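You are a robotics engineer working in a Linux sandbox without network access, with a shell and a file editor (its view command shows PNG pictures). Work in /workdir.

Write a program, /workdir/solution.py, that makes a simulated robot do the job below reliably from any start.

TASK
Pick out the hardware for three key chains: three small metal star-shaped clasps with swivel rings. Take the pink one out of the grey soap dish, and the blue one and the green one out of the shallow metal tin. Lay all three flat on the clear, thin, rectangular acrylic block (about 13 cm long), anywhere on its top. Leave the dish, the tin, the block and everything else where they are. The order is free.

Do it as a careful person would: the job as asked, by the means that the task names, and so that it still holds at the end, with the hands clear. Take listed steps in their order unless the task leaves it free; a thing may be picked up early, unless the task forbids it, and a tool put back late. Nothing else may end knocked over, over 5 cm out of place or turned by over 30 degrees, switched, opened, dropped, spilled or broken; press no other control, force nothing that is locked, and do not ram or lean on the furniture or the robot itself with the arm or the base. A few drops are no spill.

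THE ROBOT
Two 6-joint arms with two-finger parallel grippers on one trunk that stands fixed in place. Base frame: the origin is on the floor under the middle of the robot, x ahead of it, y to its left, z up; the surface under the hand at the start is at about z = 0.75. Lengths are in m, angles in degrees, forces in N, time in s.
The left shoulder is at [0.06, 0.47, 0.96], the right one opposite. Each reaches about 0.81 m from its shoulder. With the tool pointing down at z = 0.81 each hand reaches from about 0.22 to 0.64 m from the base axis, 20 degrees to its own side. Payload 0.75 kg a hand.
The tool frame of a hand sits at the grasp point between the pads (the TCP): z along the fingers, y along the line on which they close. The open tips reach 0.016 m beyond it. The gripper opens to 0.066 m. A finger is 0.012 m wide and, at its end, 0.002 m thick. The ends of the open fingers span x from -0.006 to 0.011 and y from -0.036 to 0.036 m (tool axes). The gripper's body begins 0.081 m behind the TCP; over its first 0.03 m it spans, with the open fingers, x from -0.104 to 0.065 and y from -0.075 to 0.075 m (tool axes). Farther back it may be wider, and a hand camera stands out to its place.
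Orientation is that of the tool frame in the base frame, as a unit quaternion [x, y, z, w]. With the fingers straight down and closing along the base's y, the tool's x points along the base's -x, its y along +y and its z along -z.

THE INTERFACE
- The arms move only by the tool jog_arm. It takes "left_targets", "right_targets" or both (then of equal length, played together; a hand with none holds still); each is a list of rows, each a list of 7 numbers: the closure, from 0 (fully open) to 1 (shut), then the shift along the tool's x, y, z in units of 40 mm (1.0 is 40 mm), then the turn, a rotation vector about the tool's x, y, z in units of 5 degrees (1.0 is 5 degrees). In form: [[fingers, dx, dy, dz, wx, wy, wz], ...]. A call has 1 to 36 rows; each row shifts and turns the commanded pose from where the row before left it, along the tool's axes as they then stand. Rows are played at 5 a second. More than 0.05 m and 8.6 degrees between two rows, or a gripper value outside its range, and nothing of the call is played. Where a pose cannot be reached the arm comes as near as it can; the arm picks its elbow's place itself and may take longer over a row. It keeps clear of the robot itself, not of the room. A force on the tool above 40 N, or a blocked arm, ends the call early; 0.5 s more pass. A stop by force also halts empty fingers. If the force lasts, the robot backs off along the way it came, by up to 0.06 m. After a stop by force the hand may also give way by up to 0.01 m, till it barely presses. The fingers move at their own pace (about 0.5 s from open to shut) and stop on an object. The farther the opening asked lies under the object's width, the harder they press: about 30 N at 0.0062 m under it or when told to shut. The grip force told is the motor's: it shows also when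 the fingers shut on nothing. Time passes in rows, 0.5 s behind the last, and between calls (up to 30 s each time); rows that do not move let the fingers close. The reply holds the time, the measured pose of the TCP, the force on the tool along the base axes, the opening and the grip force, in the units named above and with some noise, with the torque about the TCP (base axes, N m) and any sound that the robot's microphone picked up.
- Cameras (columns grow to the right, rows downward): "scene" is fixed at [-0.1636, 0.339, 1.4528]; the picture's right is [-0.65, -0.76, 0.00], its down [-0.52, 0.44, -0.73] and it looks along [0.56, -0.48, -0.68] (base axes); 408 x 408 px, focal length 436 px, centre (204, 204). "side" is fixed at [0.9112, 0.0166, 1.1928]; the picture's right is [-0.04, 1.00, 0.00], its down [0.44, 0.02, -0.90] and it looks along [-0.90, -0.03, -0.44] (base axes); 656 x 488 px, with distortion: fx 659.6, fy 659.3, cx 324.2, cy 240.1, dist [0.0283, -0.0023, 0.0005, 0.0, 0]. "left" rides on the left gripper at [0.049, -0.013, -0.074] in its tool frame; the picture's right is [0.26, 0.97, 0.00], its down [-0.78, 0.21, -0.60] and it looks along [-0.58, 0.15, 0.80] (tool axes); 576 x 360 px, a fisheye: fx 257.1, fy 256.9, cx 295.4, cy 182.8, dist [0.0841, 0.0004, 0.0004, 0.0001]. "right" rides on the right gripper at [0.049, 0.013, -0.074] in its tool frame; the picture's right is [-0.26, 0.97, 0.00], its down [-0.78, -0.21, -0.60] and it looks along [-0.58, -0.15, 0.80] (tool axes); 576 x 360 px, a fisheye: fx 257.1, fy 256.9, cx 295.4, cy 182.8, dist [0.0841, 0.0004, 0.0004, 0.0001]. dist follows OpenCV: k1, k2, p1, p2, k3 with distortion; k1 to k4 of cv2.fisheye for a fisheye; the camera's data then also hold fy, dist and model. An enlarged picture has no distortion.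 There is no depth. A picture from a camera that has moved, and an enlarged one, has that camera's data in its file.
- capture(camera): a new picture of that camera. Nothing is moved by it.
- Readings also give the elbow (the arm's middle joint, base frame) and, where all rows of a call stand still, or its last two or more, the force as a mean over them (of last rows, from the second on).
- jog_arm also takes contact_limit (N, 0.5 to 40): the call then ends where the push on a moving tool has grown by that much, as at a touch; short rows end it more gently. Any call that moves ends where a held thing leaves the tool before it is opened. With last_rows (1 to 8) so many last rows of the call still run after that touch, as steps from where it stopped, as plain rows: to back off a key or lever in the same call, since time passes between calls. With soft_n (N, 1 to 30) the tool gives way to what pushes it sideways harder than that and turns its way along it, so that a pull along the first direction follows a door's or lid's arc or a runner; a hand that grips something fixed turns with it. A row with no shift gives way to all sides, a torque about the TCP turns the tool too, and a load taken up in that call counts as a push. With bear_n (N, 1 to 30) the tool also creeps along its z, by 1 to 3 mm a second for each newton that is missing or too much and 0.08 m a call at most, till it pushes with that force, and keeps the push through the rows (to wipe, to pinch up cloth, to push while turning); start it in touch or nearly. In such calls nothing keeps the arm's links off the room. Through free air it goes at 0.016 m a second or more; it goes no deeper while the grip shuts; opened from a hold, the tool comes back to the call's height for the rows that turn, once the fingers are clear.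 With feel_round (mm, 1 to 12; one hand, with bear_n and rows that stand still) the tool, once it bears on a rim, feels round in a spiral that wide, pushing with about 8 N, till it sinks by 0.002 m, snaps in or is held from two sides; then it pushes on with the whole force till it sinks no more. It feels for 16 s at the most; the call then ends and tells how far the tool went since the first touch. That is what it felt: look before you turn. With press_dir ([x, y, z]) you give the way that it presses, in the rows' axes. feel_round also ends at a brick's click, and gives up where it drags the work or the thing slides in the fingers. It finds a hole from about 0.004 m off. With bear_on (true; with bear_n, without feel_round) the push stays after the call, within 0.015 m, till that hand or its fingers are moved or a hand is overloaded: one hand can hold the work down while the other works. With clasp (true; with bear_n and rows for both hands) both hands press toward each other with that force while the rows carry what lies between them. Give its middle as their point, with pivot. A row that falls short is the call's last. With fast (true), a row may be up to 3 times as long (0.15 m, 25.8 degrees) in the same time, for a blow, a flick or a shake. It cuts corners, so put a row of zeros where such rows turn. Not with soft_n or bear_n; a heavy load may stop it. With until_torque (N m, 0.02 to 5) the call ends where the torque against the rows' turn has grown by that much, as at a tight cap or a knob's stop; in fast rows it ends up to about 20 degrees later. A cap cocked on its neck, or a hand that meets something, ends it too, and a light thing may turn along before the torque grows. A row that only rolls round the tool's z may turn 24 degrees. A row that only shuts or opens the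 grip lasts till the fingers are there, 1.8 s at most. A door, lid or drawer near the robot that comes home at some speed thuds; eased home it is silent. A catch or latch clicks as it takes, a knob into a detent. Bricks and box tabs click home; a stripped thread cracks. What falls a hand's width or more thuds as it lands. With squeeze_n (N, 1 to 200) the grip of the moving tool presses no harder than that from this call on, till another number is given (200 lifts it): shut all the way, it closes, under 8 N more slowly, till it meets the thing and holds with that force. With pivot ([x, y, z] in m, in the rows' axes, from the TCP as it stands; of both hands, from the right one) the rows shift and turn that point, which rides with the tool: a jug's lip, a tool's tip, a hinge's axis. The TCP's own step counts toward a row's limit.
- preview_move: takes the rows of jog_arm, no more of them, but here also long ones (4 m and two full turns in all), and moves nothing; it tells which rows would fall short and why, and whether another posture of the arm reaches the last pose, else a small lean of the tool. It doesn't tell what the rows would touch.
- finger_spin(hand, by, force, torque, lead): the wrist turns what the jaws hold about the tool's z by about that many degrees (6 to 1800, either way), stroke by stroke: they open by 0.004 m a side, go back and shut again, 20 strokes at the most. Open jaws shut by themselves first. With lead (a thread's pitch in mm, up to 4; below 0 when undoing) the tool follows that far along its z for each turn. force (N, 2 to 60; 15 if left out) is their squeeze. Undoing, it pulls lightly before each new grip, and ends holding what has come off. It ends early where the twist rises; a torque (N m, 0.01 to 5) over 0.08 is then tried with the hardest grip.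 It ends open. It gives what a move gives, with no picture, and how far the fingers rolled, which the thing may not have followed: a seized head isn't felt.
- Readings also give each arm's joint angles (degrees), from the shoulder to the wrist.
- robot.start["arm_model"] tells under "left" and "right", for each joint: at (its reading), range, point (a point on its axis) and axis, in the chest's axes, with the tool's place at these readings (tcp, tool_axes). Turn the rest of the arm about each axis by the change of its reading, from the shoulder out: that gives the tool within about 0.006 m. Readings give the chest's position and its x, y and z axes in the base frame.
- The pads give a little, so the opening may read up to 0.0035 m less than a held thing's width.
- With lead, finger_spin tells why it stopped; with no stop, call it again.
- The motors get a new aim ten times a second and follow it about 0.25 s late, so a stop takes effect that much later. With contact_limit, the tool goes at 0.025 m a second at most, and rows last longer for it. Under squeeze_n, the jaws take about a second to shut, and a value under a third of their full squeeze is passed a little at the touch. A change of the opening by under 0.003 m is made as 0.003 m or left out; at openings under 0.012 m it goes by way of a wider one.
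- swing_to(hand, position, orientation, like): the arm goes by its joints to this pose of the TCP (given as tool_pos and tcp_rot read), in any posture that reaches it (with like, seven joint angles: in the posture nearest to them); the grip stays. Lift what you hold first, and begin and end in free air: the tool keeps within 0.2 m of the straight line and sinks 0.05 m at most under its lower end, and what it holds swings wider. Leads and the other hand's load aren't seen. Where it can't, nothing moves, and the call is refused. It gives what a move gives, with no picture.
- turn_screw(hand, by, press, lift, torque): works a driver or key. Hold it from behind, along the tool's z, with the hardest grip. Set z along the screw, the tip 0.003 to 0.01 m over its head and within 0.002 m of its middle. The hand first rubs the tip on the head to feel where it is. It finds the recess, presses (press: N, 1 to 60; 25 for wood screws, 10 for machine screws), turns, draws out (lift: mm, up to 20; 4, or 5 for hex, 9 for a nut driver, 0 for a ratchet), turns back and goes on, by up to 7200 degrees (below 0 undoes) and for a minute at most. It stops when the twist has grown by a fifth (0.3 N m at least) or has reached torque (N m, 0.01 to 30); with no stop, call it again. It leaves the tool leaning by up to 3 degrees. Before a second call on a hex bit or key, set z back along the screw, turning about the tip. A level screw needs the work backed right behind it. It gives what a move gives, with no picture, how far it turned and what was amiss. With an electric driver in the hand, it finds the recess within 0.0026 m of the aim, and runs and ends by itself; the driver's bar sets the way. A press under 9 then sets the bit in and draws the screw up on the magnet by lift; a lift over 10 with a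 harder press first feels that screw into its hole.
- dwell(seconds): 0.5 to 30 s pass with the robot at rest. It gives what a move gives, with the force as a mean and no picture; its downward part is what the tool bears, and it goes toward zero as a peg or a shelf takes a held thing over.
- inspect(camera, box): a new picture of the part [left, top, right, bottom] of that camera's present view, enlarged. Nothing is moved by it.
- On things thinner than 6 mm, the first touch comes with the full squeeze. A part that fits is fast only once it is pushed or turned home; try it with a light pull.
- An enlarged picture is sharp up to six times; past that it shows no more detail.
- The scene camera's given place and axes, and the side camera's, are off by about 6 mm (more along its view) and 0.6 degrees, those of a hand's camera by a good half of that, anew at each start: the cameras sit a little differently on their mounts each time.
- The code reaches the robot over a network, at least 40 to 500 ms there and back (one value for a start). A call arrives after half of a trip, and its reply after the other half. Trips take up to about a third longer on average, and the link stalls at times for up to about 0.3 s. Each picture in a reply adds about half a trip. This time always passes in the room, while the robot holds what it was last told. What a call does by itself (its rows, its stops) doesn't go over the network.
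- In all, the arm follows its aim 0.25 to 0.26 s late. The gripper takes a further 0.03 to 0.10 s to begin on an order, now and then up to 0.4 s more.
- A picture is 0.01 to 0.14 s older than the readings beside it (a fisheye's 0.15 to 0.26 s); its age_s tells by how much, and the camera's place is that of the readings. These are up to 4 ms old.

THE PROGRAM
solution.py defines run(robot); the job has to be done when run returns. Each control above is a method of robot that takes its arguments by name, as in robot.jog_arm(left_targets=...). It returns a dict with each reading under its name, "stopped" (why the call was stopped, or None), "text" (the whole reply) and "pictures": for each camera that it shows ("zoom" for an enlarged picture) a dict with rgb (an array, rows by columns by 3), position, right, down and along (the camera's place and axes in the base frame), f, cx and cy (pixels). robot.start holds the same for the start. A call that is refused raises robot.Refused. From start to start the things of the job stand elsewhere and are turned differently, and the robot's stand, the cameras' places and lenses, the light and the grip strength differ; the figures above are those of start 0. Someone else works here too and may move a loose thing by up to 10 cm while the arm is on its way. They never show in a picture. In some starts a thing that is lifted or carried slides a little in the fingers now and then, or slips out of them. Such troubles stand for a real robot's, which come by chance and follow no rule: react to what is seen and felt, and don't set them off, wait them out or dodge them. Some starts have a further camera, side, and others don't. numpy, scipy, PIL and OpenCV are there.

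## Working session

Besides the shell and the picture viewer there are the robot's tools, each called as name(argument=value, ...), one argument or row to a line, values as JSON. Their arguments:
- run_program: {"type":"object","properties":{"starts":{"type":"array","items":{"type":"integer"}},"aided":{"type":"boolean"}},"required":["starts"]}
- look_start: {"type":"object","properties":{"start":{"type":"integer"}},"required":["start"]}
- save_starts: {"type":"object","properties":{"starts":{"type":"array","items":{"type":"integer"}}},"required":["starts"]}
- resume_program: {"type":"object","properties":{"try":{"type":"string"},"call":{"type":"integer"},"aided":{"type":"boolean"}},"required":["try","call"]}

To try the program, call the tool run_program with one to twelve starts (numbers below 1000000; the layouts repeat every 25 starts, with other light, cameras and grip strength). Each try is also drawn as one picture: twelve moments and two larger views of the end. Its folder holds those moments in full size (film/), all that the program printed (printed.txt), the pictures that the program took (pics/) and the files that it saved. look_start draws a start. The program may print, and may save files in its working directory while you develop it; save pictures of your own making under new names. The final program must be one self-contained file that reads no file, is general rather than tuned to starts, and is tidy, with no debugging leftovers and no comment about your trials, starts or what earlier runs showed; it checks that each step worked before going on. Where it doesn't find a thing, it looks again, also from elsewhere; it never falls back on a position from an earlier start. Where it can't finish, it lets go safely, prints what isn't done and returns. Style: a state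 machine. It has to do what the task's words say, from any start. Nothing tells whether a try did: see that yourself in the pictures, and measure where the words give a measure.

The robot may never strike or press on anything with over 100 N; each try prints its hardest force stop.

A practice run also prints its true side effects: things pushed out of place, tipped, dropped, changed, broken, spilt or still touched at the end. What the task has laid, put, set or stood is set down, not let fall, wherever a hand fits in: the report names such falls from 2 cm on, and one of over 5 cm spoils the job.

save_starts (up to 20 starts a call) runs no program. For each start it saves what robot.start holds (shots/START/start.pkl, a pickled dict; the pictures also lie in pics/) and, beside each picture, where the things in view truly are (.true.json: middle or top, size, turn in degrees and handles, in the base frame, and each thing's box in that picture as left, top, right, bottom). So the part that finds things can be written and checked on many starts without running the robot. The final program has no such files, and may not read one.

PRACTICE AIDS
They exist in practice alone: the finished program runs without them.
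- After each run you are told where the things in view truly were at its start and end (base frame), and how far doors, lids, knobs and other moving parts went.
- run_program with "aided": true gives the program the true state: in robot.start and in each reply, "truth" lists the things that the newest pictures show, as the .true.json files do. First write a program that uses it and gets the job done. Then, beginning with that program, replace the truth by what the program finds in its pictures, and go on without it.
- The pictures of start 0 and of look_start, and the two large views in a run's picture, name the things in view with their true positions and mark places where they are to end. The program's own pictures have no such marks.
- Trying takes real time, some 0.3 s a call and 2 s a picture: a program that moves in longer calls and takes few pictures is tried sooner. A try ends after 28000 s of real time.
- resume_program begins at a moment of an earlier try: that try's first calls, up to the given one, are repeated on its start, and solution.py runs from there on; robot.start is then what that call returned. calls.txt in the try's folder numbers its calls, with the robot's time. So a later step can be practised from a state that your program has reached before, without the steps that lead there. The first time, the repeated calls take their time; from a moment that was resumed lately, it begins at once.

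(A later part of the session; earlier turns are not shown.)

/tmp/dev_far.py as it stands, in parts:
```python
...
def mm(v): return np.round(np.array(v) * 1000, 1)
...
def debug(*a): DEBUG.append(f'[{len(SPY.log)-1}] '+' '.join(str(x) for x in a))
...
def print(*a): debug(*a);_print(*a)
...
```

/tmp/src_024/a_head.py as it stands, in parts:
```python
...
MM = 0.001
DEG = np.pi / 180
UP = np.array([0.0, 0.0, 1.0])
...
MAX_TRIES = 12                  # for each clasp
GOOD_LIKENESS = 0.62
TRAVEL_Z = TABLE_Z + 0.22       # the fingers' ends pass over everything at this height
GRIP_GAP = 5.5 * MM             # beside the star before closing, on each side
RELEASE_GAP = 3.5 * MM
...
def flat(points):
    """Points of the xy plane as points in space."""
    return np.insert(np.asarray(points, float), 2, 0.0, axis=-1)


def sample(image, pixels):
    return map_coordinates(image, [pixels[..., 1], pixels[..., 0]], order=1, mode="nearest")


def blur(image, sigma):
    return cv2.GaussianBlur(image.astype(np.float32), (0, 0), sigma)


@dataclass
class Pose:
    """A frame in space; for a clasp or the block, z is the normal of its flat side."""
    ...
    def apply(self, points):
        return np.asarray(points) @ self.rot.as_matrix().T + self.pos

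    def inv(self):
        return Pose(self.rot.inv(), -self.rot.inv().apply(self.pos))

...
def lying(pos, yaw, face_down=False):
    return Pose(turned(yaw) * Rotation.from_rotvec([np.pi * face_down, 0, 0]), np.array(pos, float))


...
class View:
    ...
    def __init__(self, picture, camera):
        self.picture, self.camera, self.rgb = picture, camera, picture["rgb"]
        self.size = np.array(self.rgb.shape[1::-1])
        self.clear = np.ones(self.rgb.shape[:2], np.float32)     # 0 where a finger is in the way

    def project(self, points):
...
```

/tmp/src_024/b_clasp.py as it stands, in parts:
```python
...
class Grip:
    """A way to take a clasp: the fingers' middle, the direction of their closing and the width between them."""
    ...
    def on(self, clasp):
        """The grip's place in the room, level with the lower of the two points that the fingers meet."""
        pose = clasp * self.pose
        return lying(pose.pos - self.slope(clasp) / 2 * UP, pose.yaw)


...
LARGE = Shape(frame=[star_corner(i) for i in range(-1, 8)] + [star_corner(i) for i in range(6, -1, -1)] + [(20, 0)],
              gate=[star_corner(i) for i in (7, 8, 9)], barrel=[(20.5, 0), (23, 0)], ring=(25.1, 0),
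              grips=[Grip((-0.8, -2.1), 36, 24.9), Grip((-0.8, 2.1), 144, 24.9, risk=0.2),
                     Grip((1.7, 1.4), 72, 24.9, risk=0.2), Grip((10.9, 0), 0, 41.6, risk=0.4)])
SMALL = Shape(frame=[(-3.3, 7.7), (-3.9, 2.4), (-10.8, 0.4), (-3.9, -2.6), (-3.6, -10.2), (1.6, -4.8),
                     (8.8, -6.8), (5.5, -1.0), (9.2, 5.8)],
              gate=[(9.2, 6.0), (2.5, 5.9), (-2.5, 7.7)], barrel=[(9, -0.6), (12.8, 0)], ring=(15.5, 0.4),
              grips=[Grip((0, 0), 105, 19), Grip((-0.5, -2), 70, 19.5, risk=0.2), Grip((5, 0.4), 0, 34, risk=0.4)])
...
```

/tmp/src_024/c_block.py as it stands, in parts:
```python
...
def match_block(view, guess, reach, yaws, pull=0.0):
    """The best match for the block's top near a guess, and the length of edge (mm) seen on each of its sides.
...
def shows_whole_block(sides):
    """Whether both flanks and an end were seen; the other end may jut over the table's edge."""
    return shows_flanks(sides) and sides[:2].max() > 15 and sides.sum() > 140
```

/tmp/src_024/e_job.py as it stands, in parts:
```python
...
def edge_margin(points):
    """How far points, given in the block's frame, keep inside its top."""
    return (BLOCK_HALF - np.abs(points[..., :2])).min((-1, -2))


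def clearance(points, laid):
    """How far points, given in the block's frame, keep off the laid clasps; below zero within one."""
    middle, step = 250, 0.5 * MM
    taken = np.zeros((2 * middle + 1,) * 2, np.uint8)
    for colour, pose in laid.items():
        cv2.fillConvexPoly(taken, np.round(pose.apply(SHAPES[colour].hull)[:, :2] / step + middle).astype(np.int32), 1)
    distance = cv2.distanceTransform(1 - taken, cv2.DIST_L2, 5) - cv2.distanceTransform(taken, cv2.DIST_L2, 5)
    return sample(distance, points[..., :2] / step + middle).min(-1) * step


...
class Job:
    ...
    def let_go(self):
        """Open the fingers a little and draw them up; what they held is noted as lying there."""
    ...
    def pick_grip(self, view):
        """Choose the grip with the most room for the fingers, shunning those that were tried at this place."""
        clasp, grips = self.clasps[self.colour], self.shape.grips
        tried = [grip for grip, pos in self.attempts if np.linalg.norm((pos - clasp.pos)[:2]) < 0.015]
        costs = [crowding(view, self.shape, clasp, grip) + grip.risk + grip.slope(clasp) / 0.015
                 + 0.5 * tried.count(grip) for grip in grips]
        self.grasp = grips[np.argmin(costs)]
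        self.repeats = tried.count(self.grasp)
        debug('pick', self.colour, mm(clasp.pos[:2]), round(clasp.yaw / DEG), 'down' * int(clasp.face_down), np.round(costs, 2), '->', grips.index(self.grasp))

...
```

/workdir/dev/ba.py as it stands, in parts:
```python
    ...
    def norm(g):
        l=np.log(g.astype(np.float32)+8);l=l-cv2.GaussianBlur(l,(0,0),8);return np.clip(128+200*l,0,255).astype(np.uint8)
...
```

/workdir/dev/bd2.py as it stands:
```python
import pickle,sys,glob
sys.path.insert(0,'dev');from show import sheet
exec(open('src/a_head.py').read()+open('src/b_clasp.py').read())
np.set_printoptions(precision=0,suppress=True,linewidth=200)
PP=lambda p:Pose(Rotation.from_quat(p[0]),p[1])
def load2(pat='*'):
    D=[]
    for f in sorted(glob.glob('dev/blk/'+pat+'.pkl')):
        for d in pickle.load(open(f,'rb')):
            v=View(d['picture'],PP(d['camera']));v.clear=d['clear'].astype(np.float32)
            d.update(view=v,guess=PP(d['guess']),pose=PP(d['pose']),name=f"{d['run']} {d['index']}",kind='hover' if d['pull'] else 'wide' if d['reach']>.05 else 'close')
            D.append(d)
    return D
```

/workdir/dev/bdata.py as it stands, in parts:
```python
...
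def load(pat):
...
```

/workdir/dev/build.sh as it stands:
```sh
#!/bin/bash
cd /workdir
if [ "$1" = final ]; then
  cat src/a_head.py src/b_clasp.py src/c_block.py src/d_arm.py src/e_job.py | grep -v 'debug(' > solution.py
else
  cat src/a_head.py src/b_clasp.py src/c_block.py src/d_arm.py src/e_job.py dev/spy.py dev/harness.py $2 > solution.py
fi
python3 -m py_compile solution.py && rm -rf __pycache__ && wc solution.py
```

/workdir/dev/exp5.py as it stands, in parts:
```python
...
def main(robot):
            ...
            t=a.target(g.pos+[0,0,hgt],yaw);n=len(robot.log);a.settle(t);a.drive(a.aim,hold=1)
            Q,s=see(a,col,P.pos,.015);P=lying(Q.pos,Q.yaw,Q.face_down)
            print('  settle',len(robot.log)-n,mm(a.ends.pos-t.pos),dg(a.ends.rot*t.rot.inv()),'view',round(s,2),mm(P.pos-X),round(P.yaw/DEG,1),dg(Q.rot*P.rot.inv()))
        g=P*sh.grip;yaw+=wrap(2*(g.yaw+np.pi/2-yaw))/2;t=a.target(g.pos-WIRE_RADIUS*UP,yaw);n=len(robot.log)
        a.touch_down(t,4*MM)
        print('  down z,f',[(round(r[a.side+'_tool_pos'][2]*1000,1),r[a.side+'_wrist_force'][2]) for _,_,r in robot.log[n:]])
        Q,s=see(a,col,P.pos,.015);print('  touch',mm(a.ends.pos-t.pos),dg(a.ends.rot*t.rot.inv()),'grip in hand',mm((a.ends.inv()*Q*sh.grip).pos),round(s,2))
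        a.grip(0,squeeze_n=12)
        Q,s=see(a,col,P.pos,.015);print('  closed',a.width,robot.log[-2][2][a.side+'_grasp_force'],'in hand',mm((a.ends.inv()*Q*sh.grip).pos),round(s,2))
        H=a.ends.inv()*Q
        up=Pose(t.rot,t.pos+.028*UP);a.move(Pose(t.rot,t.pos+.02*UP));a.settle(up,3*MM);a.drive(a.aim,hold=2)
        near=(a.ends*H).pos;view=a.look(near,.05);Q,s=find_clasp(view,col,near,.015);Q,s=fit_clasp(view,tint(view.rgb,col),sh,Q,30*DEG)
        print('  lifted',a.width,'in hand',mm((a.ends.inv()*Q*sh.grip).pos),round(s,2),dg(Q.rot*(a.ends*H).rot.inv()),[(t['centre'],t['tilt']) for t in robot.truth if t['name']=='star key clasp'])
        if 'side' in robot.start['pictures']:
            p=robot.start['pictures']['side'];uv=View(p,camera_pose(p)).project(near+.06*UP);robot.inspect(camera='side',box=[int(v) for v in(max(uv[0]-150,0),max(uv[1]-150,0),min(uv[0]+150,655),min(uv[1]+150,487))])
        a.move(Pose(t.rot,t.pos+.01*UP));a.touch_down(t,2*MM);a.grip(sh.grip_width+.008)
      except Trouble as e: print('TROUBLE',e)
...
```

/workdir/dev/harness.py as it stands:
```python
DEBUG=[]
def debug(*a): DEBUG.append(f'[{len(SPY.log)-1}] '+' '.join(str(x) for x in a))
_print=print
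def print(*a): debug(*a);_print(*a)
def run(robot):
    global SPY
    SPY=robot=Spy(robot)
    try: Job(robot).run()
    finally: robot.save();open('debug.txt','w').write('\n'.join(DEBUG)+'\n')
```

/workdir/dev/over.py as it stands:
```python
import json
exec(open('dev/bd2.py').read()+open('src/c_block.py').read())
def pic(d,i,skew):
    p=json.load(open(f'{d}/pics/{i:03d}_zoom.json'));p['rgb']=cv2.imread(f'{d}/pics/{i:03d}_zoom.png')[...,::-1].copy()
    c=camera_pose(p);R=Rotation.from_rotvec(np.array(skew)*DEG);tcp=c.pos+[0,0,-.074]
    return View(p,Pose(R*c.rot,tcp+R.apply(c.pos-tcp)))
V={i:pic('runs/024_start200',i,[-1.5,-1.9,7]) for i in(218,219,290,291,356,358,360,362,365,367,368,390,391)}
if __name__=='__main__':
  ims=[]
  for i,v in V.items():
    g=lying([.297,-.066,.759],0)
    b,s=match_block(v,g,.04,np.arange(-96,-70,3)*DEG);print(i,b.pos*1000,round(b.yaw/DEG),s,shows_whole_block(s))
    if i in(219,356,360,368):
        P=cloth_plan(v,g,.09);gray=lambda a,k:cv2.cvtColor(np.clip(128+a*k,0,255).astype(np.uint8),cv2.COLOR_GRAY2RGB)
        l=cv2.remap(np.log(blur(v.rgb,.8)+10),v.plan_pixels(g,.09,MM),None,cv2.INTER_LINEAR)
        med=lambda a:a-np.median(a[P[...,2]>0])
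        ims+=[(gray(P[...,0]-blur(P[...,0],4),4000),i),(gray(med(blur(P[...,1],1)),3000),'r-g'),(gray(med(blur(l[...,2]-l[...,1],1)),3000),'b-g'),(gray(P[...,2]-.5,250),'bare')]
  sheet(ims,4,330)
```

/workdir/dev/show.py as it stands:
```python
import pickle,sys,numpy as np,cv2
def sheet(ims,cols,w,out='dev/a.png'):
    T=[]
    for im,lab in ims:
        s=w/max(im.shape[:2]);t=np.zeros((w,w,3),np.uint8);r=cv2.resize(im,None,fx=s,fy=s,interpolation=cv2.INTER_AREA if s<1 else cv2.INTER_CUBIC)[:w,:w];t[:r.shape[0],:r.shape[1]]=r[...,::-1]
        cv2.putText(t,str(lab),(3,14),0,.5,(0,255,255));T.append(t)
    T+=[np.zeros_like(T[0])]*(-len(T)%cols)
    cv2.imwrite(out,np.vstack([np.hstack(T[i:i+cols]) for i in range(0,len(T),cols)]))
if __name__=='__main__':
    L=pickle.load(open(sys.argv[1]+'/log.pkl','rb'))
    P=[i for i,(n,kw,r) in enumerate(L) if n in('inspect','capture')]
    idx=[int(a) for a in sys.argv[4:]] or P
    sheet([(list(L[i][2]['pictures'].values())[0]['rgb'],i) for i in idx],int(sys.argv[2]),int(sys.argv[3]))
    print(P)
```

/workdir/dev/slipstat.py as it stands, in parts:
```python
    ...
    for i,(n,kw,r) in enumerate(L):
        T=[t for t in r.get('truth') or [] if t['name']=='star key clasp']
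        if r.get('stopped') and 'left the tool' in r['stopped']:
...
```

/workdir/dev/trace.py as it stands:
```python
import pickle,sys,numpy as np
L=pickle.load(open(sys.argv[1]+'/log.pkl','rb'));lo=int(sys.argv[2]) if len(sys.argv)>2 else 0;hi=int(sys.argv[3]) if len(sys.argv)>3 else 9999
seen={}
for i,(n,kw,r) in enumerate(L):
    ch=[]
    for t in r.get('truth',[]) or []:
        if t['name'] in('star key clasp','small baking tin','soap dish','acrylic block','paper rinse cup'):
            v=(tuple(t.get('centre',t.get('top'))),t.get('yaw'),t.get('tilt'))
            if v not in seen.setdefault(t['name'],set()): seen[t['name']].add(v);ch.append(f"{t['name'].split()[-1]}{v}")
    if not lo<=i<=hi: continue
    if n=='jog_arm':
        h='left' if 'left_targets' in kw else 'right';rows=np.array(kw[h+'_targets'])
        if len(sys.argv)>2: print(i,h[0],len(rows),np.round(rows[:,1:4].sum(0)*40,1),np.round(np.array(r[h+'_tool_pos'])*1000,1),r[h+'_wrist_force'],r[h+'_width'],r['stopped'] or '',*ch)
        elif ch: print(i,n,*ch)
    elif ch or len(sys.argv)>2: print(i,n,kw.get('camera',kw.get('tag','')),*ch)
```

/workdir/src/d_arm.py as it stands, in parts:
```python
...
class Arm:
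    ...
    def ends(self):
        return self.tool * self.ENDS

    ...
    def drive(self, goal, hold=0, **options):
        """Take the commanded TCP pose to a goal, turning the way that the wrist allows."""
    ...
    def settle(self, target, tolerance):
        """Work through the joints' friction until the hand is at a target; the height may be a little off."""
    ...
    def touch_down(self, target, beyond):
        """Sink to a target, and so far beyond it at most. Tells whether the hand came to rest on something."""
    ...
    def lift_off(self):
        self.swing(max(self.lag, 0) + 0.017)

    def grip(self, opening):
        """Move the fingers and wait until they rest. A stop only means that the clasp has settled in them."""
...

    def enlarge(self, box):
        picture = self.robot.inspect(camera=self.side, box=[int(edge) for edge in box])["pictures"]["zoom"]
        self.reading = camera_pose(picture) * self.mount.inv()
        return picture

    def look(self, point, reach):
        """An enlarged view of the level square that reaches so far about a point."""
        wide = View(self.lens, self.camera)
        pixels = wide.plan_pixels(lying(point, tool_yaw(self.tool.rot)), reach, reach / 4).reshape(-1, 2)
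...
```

View /workdir/dev/a.png

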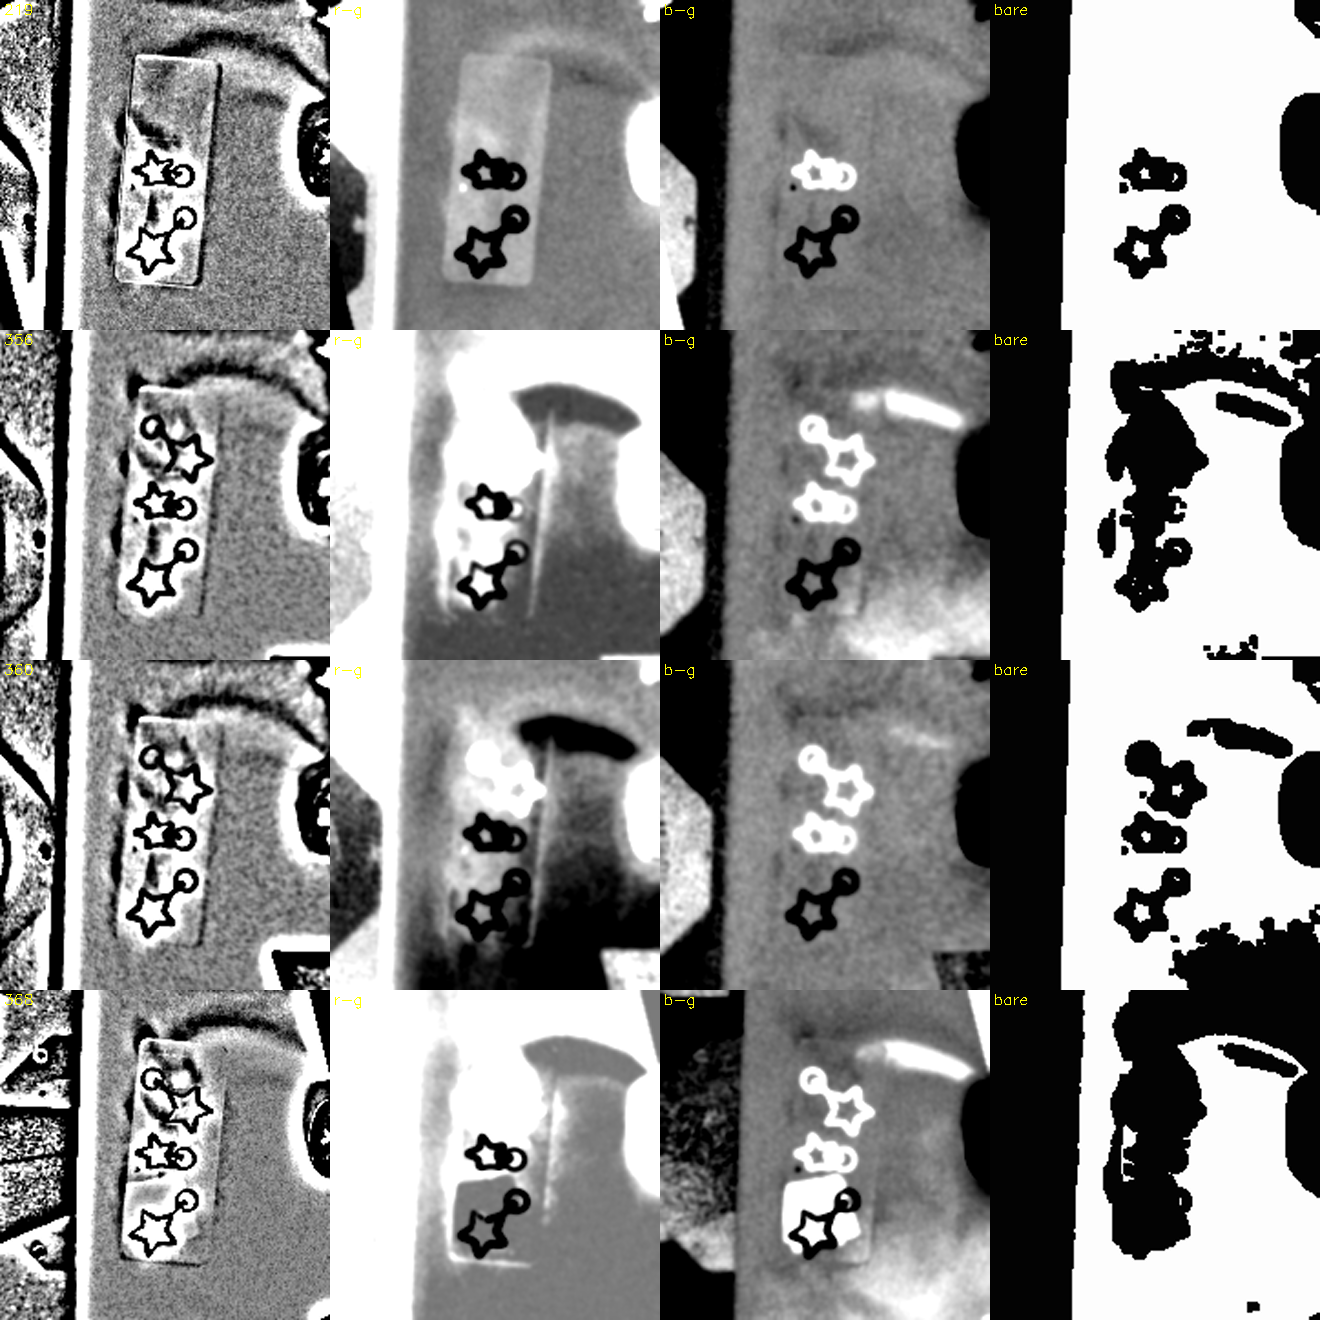

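```bash
cd /workdir; cat > dev/over2.py <<'E'
__name__='x'
exec(open('dev/over.py').read())
cv2.setNumThreads(1)
def unclipped(rgb):
    light=rgb.astype(np.float32);peak=light.max(2)
    whole=peak<250
    bright=light[whole&(peak>=np.percentile(peak[whole],75))]
    white=np.median(bright/bright.mean(1,keepdims=True),axis=0)
    return np.where(light<252,light,(light/white).max(2,keepdims=True)*white)
for i,v in V.items():
    g=lying([.297,-.066,.759],0)
    b0,s0=match_block(v,g,.04,np.arange(-96,-70,3)*DEG)
    v.rgb=unclipped(v.rgb)
    b,s=match_block(v,g,.04,np.arange(-96,-70,3)*DEG);print(i,b0.pos*1000,s0,shows_whole_block(s0),b.pos*1000,round(b.yaw/DEG),s,shows_whole_block(s))
D=[d for d in load2() if d['kind']!='hover'][::7]
for level in(240,255,270,285):
    R=[]
    for d in D:
        v=d['view'];raw=v.picture['rgb'];px=v.project(d['pose'].apply([[0,.04,0],[0,-.04,0],[.07,0,0],[-.07,0,0]]))
        k=level/np.percentile([sample(blur(raw.max(2),3),p[None])[0] for p in px],75)
        im=np.clip(raw*k,0,255).astype(np.uint8);r=[]
        for f in(lambda a:a,unclipped):
            v.rgb=f(im);b,s=match_block(v,d['pose'],.03,np.arange(-9,10,3)*DEG);e=np.linalg.norm(b.pos-d['pose'].pos)
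            r+=[shows_whole_block(s) and e<.005,shows_whole_block(s) and e>=.005,s.sum()]
        R.append(r)
    print(level,len(R),np.round(np.mean(R,0)*[100,100,1,100,100,1]))
E
time python3 dev/over2.py
```

```text
218 [299. -63. 759.] [ 27.  27. 112. 134.] True [299. -63. 759.] -84 [ 28.  36. 108. 125.] True
219 [299. -63. 759.] [ 51.  56. 147. 154.] True [299. -63. 759.] -84 [ 52.  56. 147. 154.] True
290 [298. -62. 759.] [ 15.  -0. 113. 108.] False [298. -65. 759.] -84 [ -6.  36. 109.  59.] True
291 [297. -59. 759.] [  6.  18.  37. 144.] True [297. -63. 759.] -87 [ 4. 28. 41. 66.] False
356 [298. -61. 759.] [ 12.   6.  29. 126.] False [299. -62. 759.] -84 [ 5. 27. 67. 19.] False
358 [302. -62. 759.] [-12.  29. 112.  80.] True [302. -62. 759.] -84 [ 26.  33. 114.  52.] True
360 [300. -62. 759.] [11.  8. 57. 82.] False [299. -64. 759.] -84 [  4.  18. 102.  48.] True
362 [299. -66. 759.] [ 12.  44.  71. 114.] True [299. -66. 759.] -84 [ 3. 39. 65. 68.] True
365 [302. -68. 759.] [ 15.  30. 121. 105.] True [302. -67. 759.] -84 [ 42.  27. 119. 105.] True
367 [300. -69. 759.] [ 30.  38.  75. 108.] True [300. -69. 759.] -84 [ 28.  37.  86. 106.] True
368 [301. -70. 759.] [ 51.   5.   1. 126.] False [301. -68. 759.] -84 [15. 26. 64. 77.] True
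390 [301. -62. 759.] [17.  9. 93. 88.] True [298. -61. 759.] -84 [ 21.  26. 100.  97.] True
391 [301. -62. 759.] [ 46.   9. 129. 119.] True [300. -61. 759.] -84 [ 43.  46. 132. 117.] True
240 61 [ 90.   7. 325.  97.   3. 329.]
255 61 [ 70.  10. 275.  92.   5. 295.]
270 61 [ 61.  10. 213.  77.  10. 253.]
285 61 [ 39.   7. 171.  61.   8. 226.]
real	0m49.961s
user	0m48.058s
sys	0m1.536s
```

```bash
cd /workdir; python3 - <<'E'
p='src/a_head.py';s=open(p).read()
s=s.replace('''@dataclass
class Pose:''','''def washed_out(picture):
    """The share of a picture in which a colour is clipped."""
    return (picture["rgb"].max(2) >= CLIPPED).mean()


def unclipped(rgb):
    """A picture with its clipped colours made up from the others, as for the bright background."""
    light = rgb.astype(np.float32) + 1e-3
    whole = light[light.max(2) < CLIPPED]
    bright = whole[whole.max(1) >= np.percentile(whole.max(1), 75)]
    white = np.median(bright / bright.mean(1, keepdims=True), axis=0)
    return np.where(light < CLIPPED, light, (light / white).max(2, keepdims=True) * white)


@dataclass
class Pose:''')
s=s.replace('''self.picture, self.camera, self.rgb = picture, camera, picture["rgb"]''','''self.picture, self.camera, self.rgb = picture, camera, unclipped(picture["rgb"])''')
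s=s.replace('''GOOD_LIKENESS = 0.62
''','''GOOD_LIKENESS = 0.62
CLIPPED = 252                   # pixel level
''')
open(p,'w').write(s)
p='src/d_arm.py';s=open(p).read()
s=s.replace('''    def enlarge(self, box):
        picture = self.robot.inspect(camera=self.side, box=[int(edge) for edge in box])["pictures"]["zoom"]
''','''    def enlarge(self, box):
        """An enlarged picture. The exposure varies, so one that is washed out is taken again."""
        pictures = []
        while not pictures or (len(pictures) < 4 and washed_out(pictures[-1]) > 0.1):
            reply = self.robot.inspect(camera=self.side, box=[int(edge) for edge in box])
            pictures.append(reply["pictures"]["zoom"])
        picture = min(pictures, key=washed_out)
''')
open(p,'w').write(s)
p='src/e_job.py';s=open(p).read()
s=s.replace('''def clearance(points, laid):''','''def straddles(block, clasp, grip):
    """Whether some of a grip's finger ends would come down on the block and some beside it."""
    spread = grip.width / 2 + GRIP_GAP + 2 * MM
    corners = grip.on(clasp).apply(flat([(x, y) for x in (-spread, spread) for y in (-7 * MM, 7 * MM)]))
    return len(set(edge_margin(block.inv().apply(corners)[:, None]) > 0)) > 1


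def clearance(points, laid):''')
s=s.replace('''                 + 0.5 * tried.count(grip) for grip in grips]''','''                 + 0.8 * bool(self.block and straddles(self.block, clasp, grip))
                 + 0.5 * tried.count(grip) for grip in grips]''')
open(p,'w').write(s)
E
python3 - <<'E'
import pickle
s=pickle.load(open('/workdir/shots/0/start.pkl','rb'))
m=s['arm_model']['left']
for k,v in m.items(): print(k,v)
E
python3 - <<'E'
import cv2,numpy as np
a=cv2.imread('/workdir/start0/pics/000_side.png');b=cv2.imread('/workdir/runs/025_start200/film.png');print(a.shape,b.shape)
E
ls runs/025_start200/film
```

```text
at [40.86, 9.02, 0.0, 88.51, -0.02, 83.2, 40.76]
range [[-175.0, 175.0], [-104.0, 70.0], [0.0, 0.0], [2.0, 178.0], [-175.0, 175.0], [-105.0, 126.0], [-175.0, 175.0]]
point [[0.06, 0.47, -0.048], [0.06, 0.47, 0.0], [0.06, 0.47, 0.0], [0.1401, 0.4007, 0.287], [0.29, 0.271, 0.2607], [0.365, 0.2062, 0.2476], [0.364, 0.2071, 0.1429]]
axis [[0.0, 0.0, -1.0], [0.6542, 0.7563, 0.0], [0.0, 0.0, 0.0], [0.6542, 0.7563, 0.0], [-0.7498, 0.6486, 0.131], [0.6543, 0.7562, 0.0004], [0.0094, -0.0087, 0.9999]]
slides [False, False, False, False, False, False, False]
tcp [0.3632, 0.2079, 0.0479]
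tool_axes [[-1.0, 0.0011, 0.0086], [0.0011, 1.0, 0.0087], [-0.0086, 0.0087, -0.9999]]
(488, 656, 3) (1000, 1280, 3)
00_0s.png
01_19s.png
02_48s.png
03_67s.png
04_91s.png
05_108s.png
06_135s.png
07_159s.png
08_197s.png
09_232s.png
10_292s.png
11_337s.png
```

View /workdir/runs/025_start200/film.png

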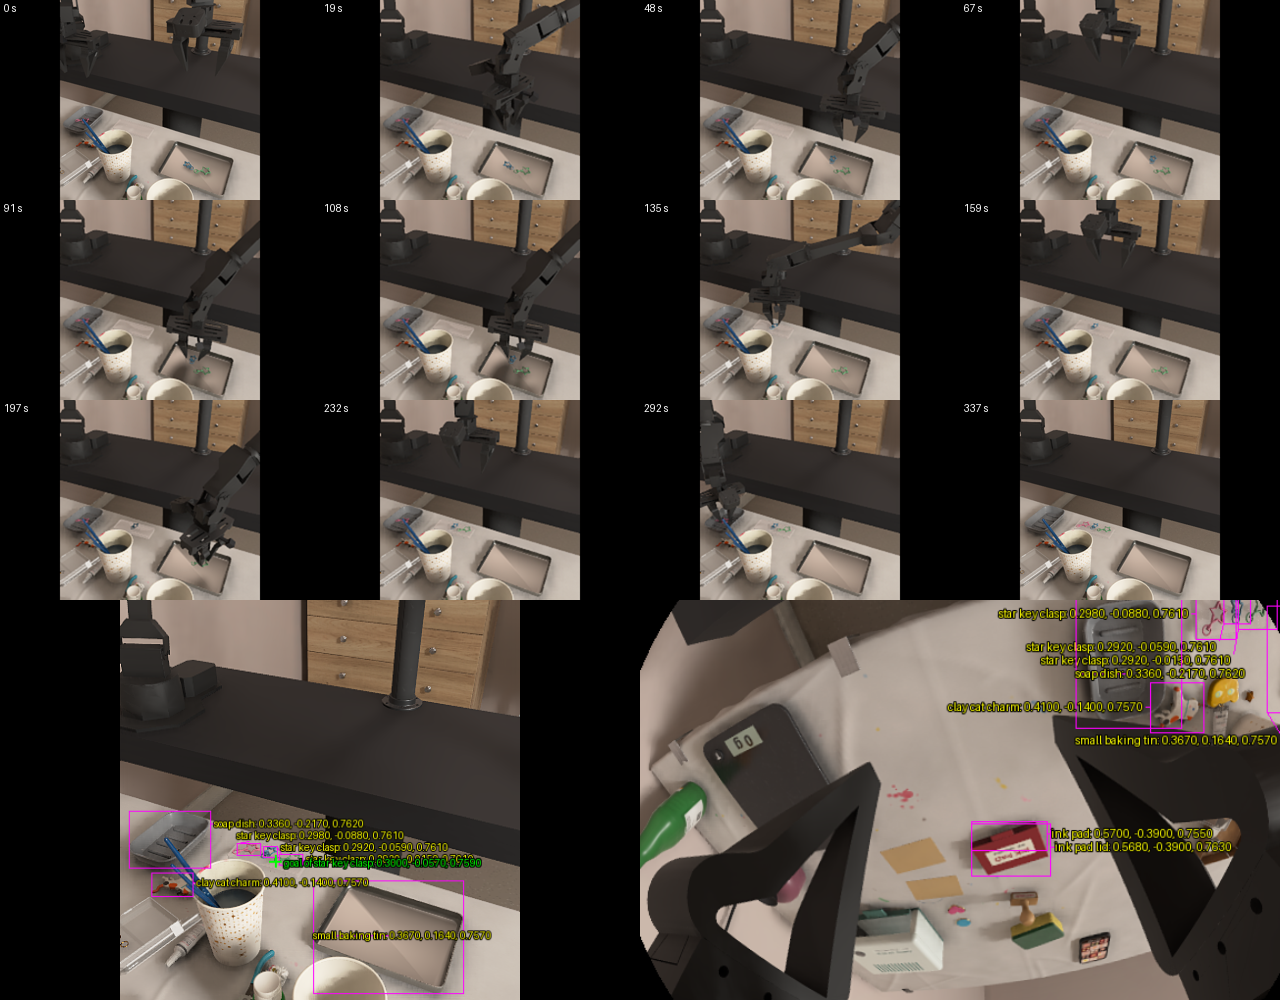

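```bash
cd /workdir; cat > dev/flip1.py <<'E'

# experiment: ring grip, light squeeze
RING={LARGE:Grip((25.6,0),90,13.1),SMALL:Grip((17,0.4),90,13.1)}
def tr(tag,arm):
    p=arm.ends.pos;T=[(t['centre'],t['yaw'],t['tilt']) for t in SPY.truth if t['name']=='star key clasp' and np.linalg.norm(np.subtract(t['centre'],p)[:2])<.05]
    debug(tag,mm(p),'w',arm.width,'lag',mm(arm.lag),SPY.log[-1][2].get(arm.side+'_grasp_force'),T)
_Job=Job
class Job(_Job):
    def choose(s):
        if getattr(s,'n',0)>=2: return s.finish
        s.colour=('green','blue')[getattr(s,'n',0)];s.n=getattr(s,'n',0)+1
        return s.search
    def pick_grip(s,view): s.grasp=RING[s.shape];s.repeats=0
    def find_block(s): return s.seat
    def lift(s):
        arm=s.arm;tr('gripped',arm);arm.lift_off();tr('lifted',arm);arm.look(arm.ends.pos,.045)
        arm.settle(Pose(arm.ends.rot,s.origin.pos+.042*UP),8*MM);tr('up',arm)
        for f in(6,3,2,1.5,1,1):
            arm.drive(arm.aim,hold=12,squeeze_n=f);tr(f'squeeze {f}',arm)
        arm.look(arm.ends.pos,.045)
        arm.touch_down(s.origin,.012);tr('down',arm);s.let_go()
        return s.choose
E
dev/build.sh dev dev/flip1.py
```

```text
 1192  6604 56522 solution.py
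```

run_program(
  starts=[0],
  aided=true,
)

```text
start 0: the program ran to its end; ended at 88 s after 64 calls; force stops 0; side effects: clasp blue tipped; picture: runs/026_start0/film.png
truly, at the start (base frame, m): star key clasp middle [0.338, -0.219, 0.761], turned -95.0 degrees; acrylic block top [0.301, -0.06, 0.759], turned -87.0 degrees; star key clasp middle [0.371, 0.146, 0.756], turned -90.0 degrees; star key clasp middle [0.37, 0.196, 0.756], turned -90.0 degrees; green clasp gate middle [0.363, 0.187, 0.756], turned to -0.0 degrees (shut 0.0, open 28.0); green swivel ring middle [0.383, 0.173, 0.756], turned to 0.0 degrees (shut 0.0, open 360.0); blue swivel ring middle [0.377, 0.158, 0.756], turned to -0.0 degrees (shut 0.0, open 360.0); small baking tin middle [0.37, 0.17, 0.757], turned -90.0 degrees; blue clasp gate middle [0.365, 0.151, 0.756], turned to -0.0 degrees (shut 0.0, open 28.0); bottle cap middle [0.562, 0.096, 0.841], turned -43.0 degrees; paper cup middle [0.552, 0.168, 0.806], turned -90.0 degrees; thick paintbrush middle [0.481, -0.033, 0.845], turned 124.0 degrees; soap dish middle [0.34, -0.22, 0.762], turned 0.0 degrees; pink swivel ring middle [0.348, -0.242, 0.761], turned to 2.8 degrees (shut 0.0, open 360.0); thin paintbrush middle [0.485, -0.007, 0.826], turned 154.0 degrees; medium paintbrush middle [0.487, -0.018, 0.832], turned 127.0 degrees
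truly, at the end (base frame, m): star key clasp middle [0.338, -0.219, 0.761], turned -95.0 degrees; acrylic block top [0.301, -0.06, 0.759], turned -87.0 degrees; star key clasp middle [0.384, 0.126, 0.756], turned 81.0 degrees; star key clasp middle [0.398, 0.201, 0.756], turned -149.0 degrees; unpainted bear middle [0.321, 0.41, 0.754], turned -75.0 degrees; unpainted bear middle [0.301, 0.48, 0.754], turned -110.0 degrees; unpainted heart middle [0.384, 0.45, 0.754], turned -80.0 degrees; pink swivel ring middle [0.348, -0.242, 0.761], turned to 2.8 degrees (shut 0.0, open 360.0); soap dish middle [0.34, -0.22, 0.762], turned 0.0 degrees; unpainted heart middle [0.399, 0.515, 0.754], turned -125.0 degrees; green clasp gate middle [0.387, 0.203, 0.756], turned to -0.0 degrees (shut 0.0, open 28.0); acrylic clay roller middle [0.36, 0.593, 0.762], turned -87.0 degrees; green swivel ring middle [0.385, 0.179, 0.756], turned to -0.1 degrees (shut 0.0, open 360.0); silicone clay shaper middle [0.51, 0.455, 0.753], turned 7.0 degrees; small baking tin middle [0.367, 0.171, 0.757], turned -90.0 degrees; varnish brush middle [0.54, 0.41, 0.754], turned -10.0 degrees
truly, parts that move: green clasp gate turns from 0 (shut) to 28 (open) degrees: -0 at the start, -0 to -0 on the way, -0 at the end; green swivel ring turns from 0 (shut) to 360 (open) degrees: 0 at the start, -0.1 to 0 on the way, -0.1 at the end; blue swivel ring turns from 0 (shut) to 360 (open) degrees: -0 at the start, -7.7 to 3.8 on the way, 3.8 at the end; blue clasp gate turns from 0 (shut) to 28 (open) degrees: -0 at the start, -0 to -0 on the way, -0 at the end; pink swivel ring turns from 0 (shut) to 360 (open) degrees: 2.8 at the start, 2.8 to 2.8 on the way, 2.8 at the end; pliers handle turns from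 0 (shut) to 34 (open) degrees: -0 at the start, -0 to -0 on the way, -0 at the end
search, green clasp: the clasp did not keep still
lift, blue clasp: the left arm was stopped: stopped in row 1 (left hand): the held thing left the tool; the commanded pose is now the measured one
Not on the block: blue, green, pink
```

```bash
cd /workdir; cat runs/026_start0/debug.txt
```

```text
[4] fingers left [-3.5  2.8  1.6] 0.79 0
[6] fingers right [ 1.3  0.7 -6.6] 0.61 0
[19] search, green clasp: the clasp did not keep still
[54] grip blue skew [ 2.3 -3.6 -2.4] yaw -120 miss [-0.8  1.7  1.2] True
[56] gripped [379.9 160.1 755.7] w 0.0122 lag 9.1 10.2 [([0.371, 0.144, 0.756], -95.0, 0), ([0.398, 0.201, 0.756], -149.0, 0)]
[57] lifted [382.  158.6 761. ] w 0.0122 lag -12.0 9.8 [([0.373, 0.142, 0.761], -95.0, 1), ([0.398, 0.201, 0.756], -149.0, 0)]
[60] lift, blue clasp: the left arm was stopped: stopped in row 1 (left hand): the held thing left the tool; the commanded pose is now the measured one
[64] Not on the block: blue, green, pink
```

```bash
cd /workdir; python3 dev/trace.py runs/026_start0 50 64; python3 dev/show.py runs/026_start0 3 400 54 58 >/dev/null
```

```text
50 l 1 [-0.3  0.4  5. ] [377.5 158.9 775.5] [3.2, -2.2, 5.4] 0.0243 
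51 l 1 [-0.5  0.3  2.9] [375.8 159.1 772.1] [-2.4, 2.9, 5.9] 0.0243 
52 l 1 [0.  1.9 1.4] [376.9 158.1 771.9] [-13.3, 11.8, 9.7] 0.0237  clasp((0.372, 0.145, 0.756), -90.0, 0) clasp((0.401, 0.2, 0.756), -149.0, 0) tin((0.371, 0.169, 0.757), -90.0, 0)
53 l 1 [ 0.3 -0.6  1.5] [377.2 157.9 771.8] [-10.4, 8.2, 11.4] 0.0237  clasp((0.401, 0.199, 0.756), -149.0, 0)
54 inspect left
55 l 5 [0. 0. 0.] [378.2 157.5 771.7] [-9.9, 9.8, 10.2] 0.0122  clasp((0.371, 0.144, 0.756), -95.0, 0) clasp((0.398, 0.201, 0.756), -149.0, 0) tin((0.367, 0.171, 0.757), -90.0, 0)
56 l 5 [0. 0. 0.] [378.3 157.4 771.7] [-10.1, 8.5, 10.2] 0.0122 
57 l 2 [ -4.9   9.4 -26.5] [380.3 156.  777. ] [8.5, -7.1, -5.8] 0.0122  clasp((0.373, 0.142, 0.761), -95.0, 1)
58 inspect left
59 l 2 [ -2.8  -3.8 -36.3] [378.8 156.1 813.3] [7.9, -7.5, -8.0] 0.0131  clasp((0.374, 0.145, 0.786), -82.0, 45)
60 l 2 [0. 0. 0.] [379.9 155.9 815.1] [6.0, -7.3, 1.1] 0.0 stopped in row 1 (left hand): the held thing left the tool; the commanded pose is now the measured one clasp((0.384, 0.126, 0.756), 81.0, 178)
61 l 5 [0. 0. 0.] [379.8 156.  815.1] [-2.9, 1.6, -0.9] 0.0061 
62 l 5 [0. 0. 0.] [379.8 156.  815.2] [-2.0, 3.1, -0.9] 0.0061 
63 l 7 [ -11.8   -3.3 -170.5] [378.8 156.2 971.5] [-1.5, 0.7, -8.7] 0.0061 
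64 l 18 [193.3  32.3  -4.5] [305.3 377.7 985.2] [12.6, -5.3, 1.3] 0.0659 
```

View /workdir/dev/a.png

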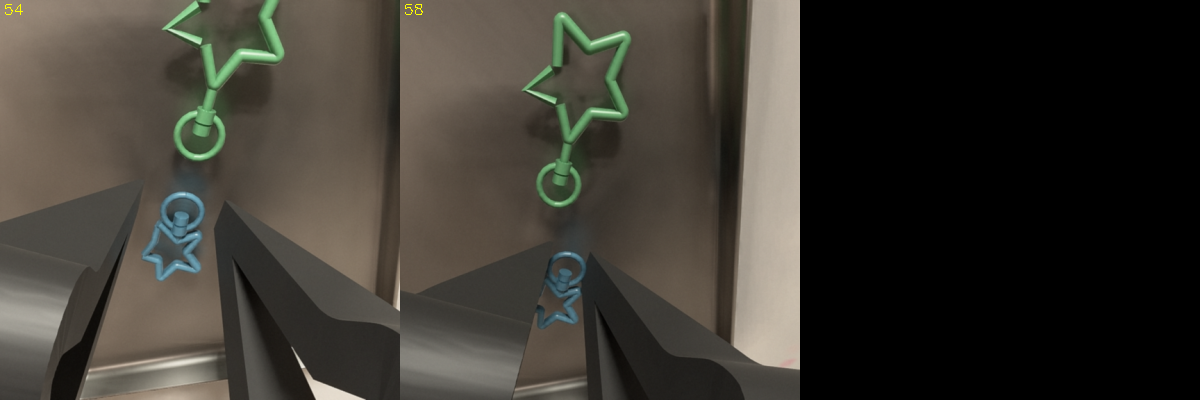

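```bash
cd /workdir; python3 - <<'E'
p='dev/flip1.py';s=open(p).read()
s=s.replace("""        if getattr(s,'n',0)>=2: return s.finish
        s.colour=('green','blue')[getattr(s,'n',0)];s.n=getattr(s,'n',0)+1
""","""        s.n=getattr(s,'n',0);s.k=getattr(s,'k',0)+1
        if s.n>=2 or s.k>5: return s.finish
        s.colour=('green','blue')[s.n]
""").replace("arm=s.arm;tr('gripped',arm)","s.n+=1;arm=s.arm;tr('gripped',arm)")
open(p,'w').write(s)
E
dev/build.sh dev dev/flip1.py
```

```text
 1193  6607 56541 solution.py
```

run_program(
  starts=[4,6],
  aided=true,
)

```text
start 4: the program ran to its end; ended at 210 s after 196 calls; force stops 0; side effects: none; picture: runs/027_start4/film.png
truly, at the start (base frame, m): star key clasp middle [0.338, -0.219, 0.761], turned -95.0 degrees; acrylic block top [0.296, -0.032, 0.759], turned 54.0 degrees; star key clasp middle [0.371, 0.146, 0.756], turned -90.0 degrees; star key clasp middle [0.37, 0.196, 0.756], turned -90.0 degrees; thick paintbrush middle [0.481, -0.033, 0.845], turned 124.0 degrees; medium paintbrush middle [0.487, -0.018, 0.832], turned 127.0 degrees; thin paintbrush middle [0.485, -0.007, 0.826], turned 154.0 degrees; clay cat charm middle [0.41, -0.14, 0.757], turned -90.0 degrees; pink clasp gate middle [0.33, -0.226, 0.762], turned to -0.0 degrees (shut 0.0, open 28.0); yellow swivel ring middle [0.405, -0.117, 0.752], turned to -0.0 degrees (shut -100.0, open 100.0); green clasp gate middle [0.363, 0.187, 0.756], turned to -0.0 degrees (shut 0.0, open 28.0); bear key charm middle [0.396, -0.067, 0.754], turned -90.0 degrees; soap dish middle [0.34, -0.22, 0.762], turned 0.0 degrees; paper rinse cup middle [0.469, -0.009, 0.806], turned -90.0 degrees; green swivel ring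 middle [0.383, 0.173, 0.756], turned to 0.0 degrees (shut 0.0, open 360.0); acrylic block middle [0.296, -0.032, 0.754], turned 54.0 degrees
truly, at the end (base frame, m): star key clasp middle [0.338, -0.219, 0.761], turned -95.0 degrees; acrylic block top [0.296, -0.032, 0.759], turned 54.0 degrees; star key clasp middle [0.356, 0.165, 0.756], turned 179.0 degrees; star key clasp middle [0.373, 0.187, 0.756], turned -81.0 degrees; unpainted bear middle [0.321, 0.41, 0.754], turned -75.0 degrees; unpainted bear middle [0.301, 0.48, 0.754], turned -110.0 degrees; unpainted heart middle [0.384, 0.45, 0.754], turned -80.0 degrees; pink swivel ring middle [0.348, -0.242, 0.761], turned to 2.8 degrees (shut 0.0, open 360.0); pink clasp gate middle [0.33, -0.226, 0.762], turned to -0.0 degrees (shut 0.0, open 28.0); soap dish middle [0.34, -0.22, 0.762], turned 0.0 degrees; unpainted heart middle [0.399, 0.515, 0.754], turned -125.0 degrees; acrylic clay roller middle [0.36, 0.593, 0.762], turned -87.0 degrees; green clasp gate middle [0.367, 0.178, 0.756], turned to -0.0 degrees (shut 0.0, open 28.0); silicone clay shaper middle [0.51, 0.455, 0.753], turned 7.0 degrees; blue clasp gate middle [0.362, 0.171, 0.756], turned to -0.0 degrees (shut 0.0, open 28.0); green swivel ring middle [0.388, 0.167, 0.756], turned to 5.0 degrees (shut 0.0, open 360.0)
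truly, parts that move: pink clasp gate turns from 0 (shut) to 28 (open) degrees: -0 at the start, -0 to -0 on the way, -0 at the end; yellow swivel ring turns from -100 (shut) to 100 (open) degrees: -0 at the start, -0 to -0 on the way, -0 at the end; green clasp gate turns from 0 (shut) to 28 (open) degrees: -0 at the start, -0 to -0 on the way, -0 at the end; green swivel ring turns from 0 (shut) to 360 (open) degrees: 0 at the start, 0 to 10.1 on the way, 5 at the end; pink swivel ring turns from 0 (shut) to 360 (open) degrees: 2.8 at the start, 2.8 to 2.8 on the way, 2.8 at the end; blue swivel ring turns from 0 (shut) to 360 (open) degrees: -0 at the start, -66.6 to 2.2 on the way, 2.2 at the end; blue clasp gate turns from 0 (shut) to 28 (open) degrees: -0 at the start, -0 to -0 on the way, -0 at the end; pliers handle turns from 0 (shut) to 34 (open) degrees: -0 at the start, -0 to -0 on the way, -0 at the end
grip, blue clasp: the fingers did not close on the clasp alone
lift, blue clasp: the left arm was stopped: stopped in row 13 (left hand): the held thing left the tool; the commanded pose is now the measured one
Not on the block: blue, green, pink

start 6: the program ran to its end; ended at 169 s after 131 calls; force stops 0; side effects: none; picture: runs/027_start6/film.png
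truly, at the start (base frame, m): star key clasp middle [0.338, -0.219, 0.761], turned -95.0 degrees; acrylic block top [0.298, -0.006, 0.759], turned 79.0 degrees; star key clasp middle [0.371, 0.146, 0.756], turned -90.0 degrees; star key clasp middle [0.37, 0.196, 0.756], turned -90.0 degrees; green swivel ring middle [0.383, 0.173, 0.756], turned to 0.0 degrees (shut 0.0, open 360.0); thick paintbrush middle [0.481, -0.033, 0.845], turned 124.0 degrees; blue swivel ring middle [0.377, 0.158, 0.756], turned to -0.0 degrees (shut 0.0, open 360.0); small baking tin middle [0.37, 0.17, 0.757], turned -90.0 degrees; medium paintbrush middle [0.487, -0.018, 0.832], turned 127.0 degrees; bottle cap middle [0.562, 0.096, 0.841], turned -43.0 degrees; paper cup middle [0.552, 0.168, 0.806], turned -90.0 degrees; thin paintbrush middle [0.485, -0.007, 0.826], turned 154.0 degrees; clay cat charm middle [0.41, -0.14, 0.757], turned -90.0 degrees; pink clasp gate middle [0.33, -0.226, 0.762], turned to -0.0 degrees (shut 0.0, open 28.0); soap dish middle [0.34, -0.22, 0.762], turned 0.0 degrees; yellow swivel ring middle [0.405, -0.117, 0.752], turned to -0.0 degrees (shut -100.0, open 100.0)
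truly, at the end (base frame, m): star key clasp middle [0.338, -0.219, 0.761], turned -95.0 degrees; acrylic block top [0.298, -0.006, 0.759], turned 79.0 degrees; star key clasp middle [0.372, 0.142, 0.756], turned -108.0 degrees; star key clasp middle [0.387, 0.198, 0.756], turned -166.0 degrees; unpainted bear middle [0.321, 0.41, 0.754], turned -75.0 degrees; unpainted bear middle [0.301, 0.48, 0.754], turned -110.0 degrees; unpainted heart middle [0.384, 0.45, 0.754], turned -80.0 degrees; pink swivel ring middle [0.348, -0.242, 0.761], turned to 2.8 degrees (shut 0.0, open 360.0); pink clasp gate middle [0.33, -0.226, 0.762], turned to -0.0 degrees (shut 0.0, open 28.0); soap dish middle [0.34, -0.22, 0.762], turned 0.0 degrees; unpainted heart middle [0.399, 0.515, 0.754], turned -125.0 degrees; green clasp gate middle [0.377, 0.203, 0.756], turned to -0.0 degrees (shut 0.0, open 28.0); acrylic clay roller middle [0.36, 0.593, 0.762], turned -87.0 degrees; green swivel ring middle [0.369, 0.181, 0.756], turned to 0.2 degrees (shut 0.0, open 360.0); silicone clay shaper middle [0.51, 0.455, 0.753], turned 7.0 degrees; small baking tin middle [0.367, 0.171, 0.757], turned -90.0 degrees
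truly, parts that move: green swivel ring turns from 0 (shut) to 360 (open) degrees: 0 at the start, -2.2 to 3.8 on the way, 0.2 at the end; blue swivel ring turns from 0 (shut) to 360 (open) degrees: -0 at the start, -7.5 to -0 on the way, -7.5 at the end; pink clasp gate turns from 0 (shut) to 28 (open) degrees: -0 at the start, -0 to -0 on the way, -0 at the end; yellow swivel ring turns from -100 (shut) to 100 (open) degrees: -0 at the start, -0 to -0 on the way, -0 at the end; pink swivel ring turns from 0 (shut) to 360 (open) degrees: 2.8 at the start, 2.8 to 2.8 on the way, 2.8 at the end; green clasp gate turns from 0 (shut) to 28 (open) degrees: -0 at the start, -0 to -0 on the way, -0 at the end; blue clasp gate turns from 0 (shut) to 28 (open) degrees: -0 at the start, -0 to -0 on the way, -0 at the end; pliers handle turns from 0 (shut) to 34 (open) degrees: -0 at the start, -0 to -0 on the way, -0 at the end
search, green clasp: the clasp is not where it was
lift, green clasp: the left arm was stopped: stopped in row 4 (left hand): the held thing left the tool; the commanded pose is now the measured one
Not on the block: blue, green, pink
```

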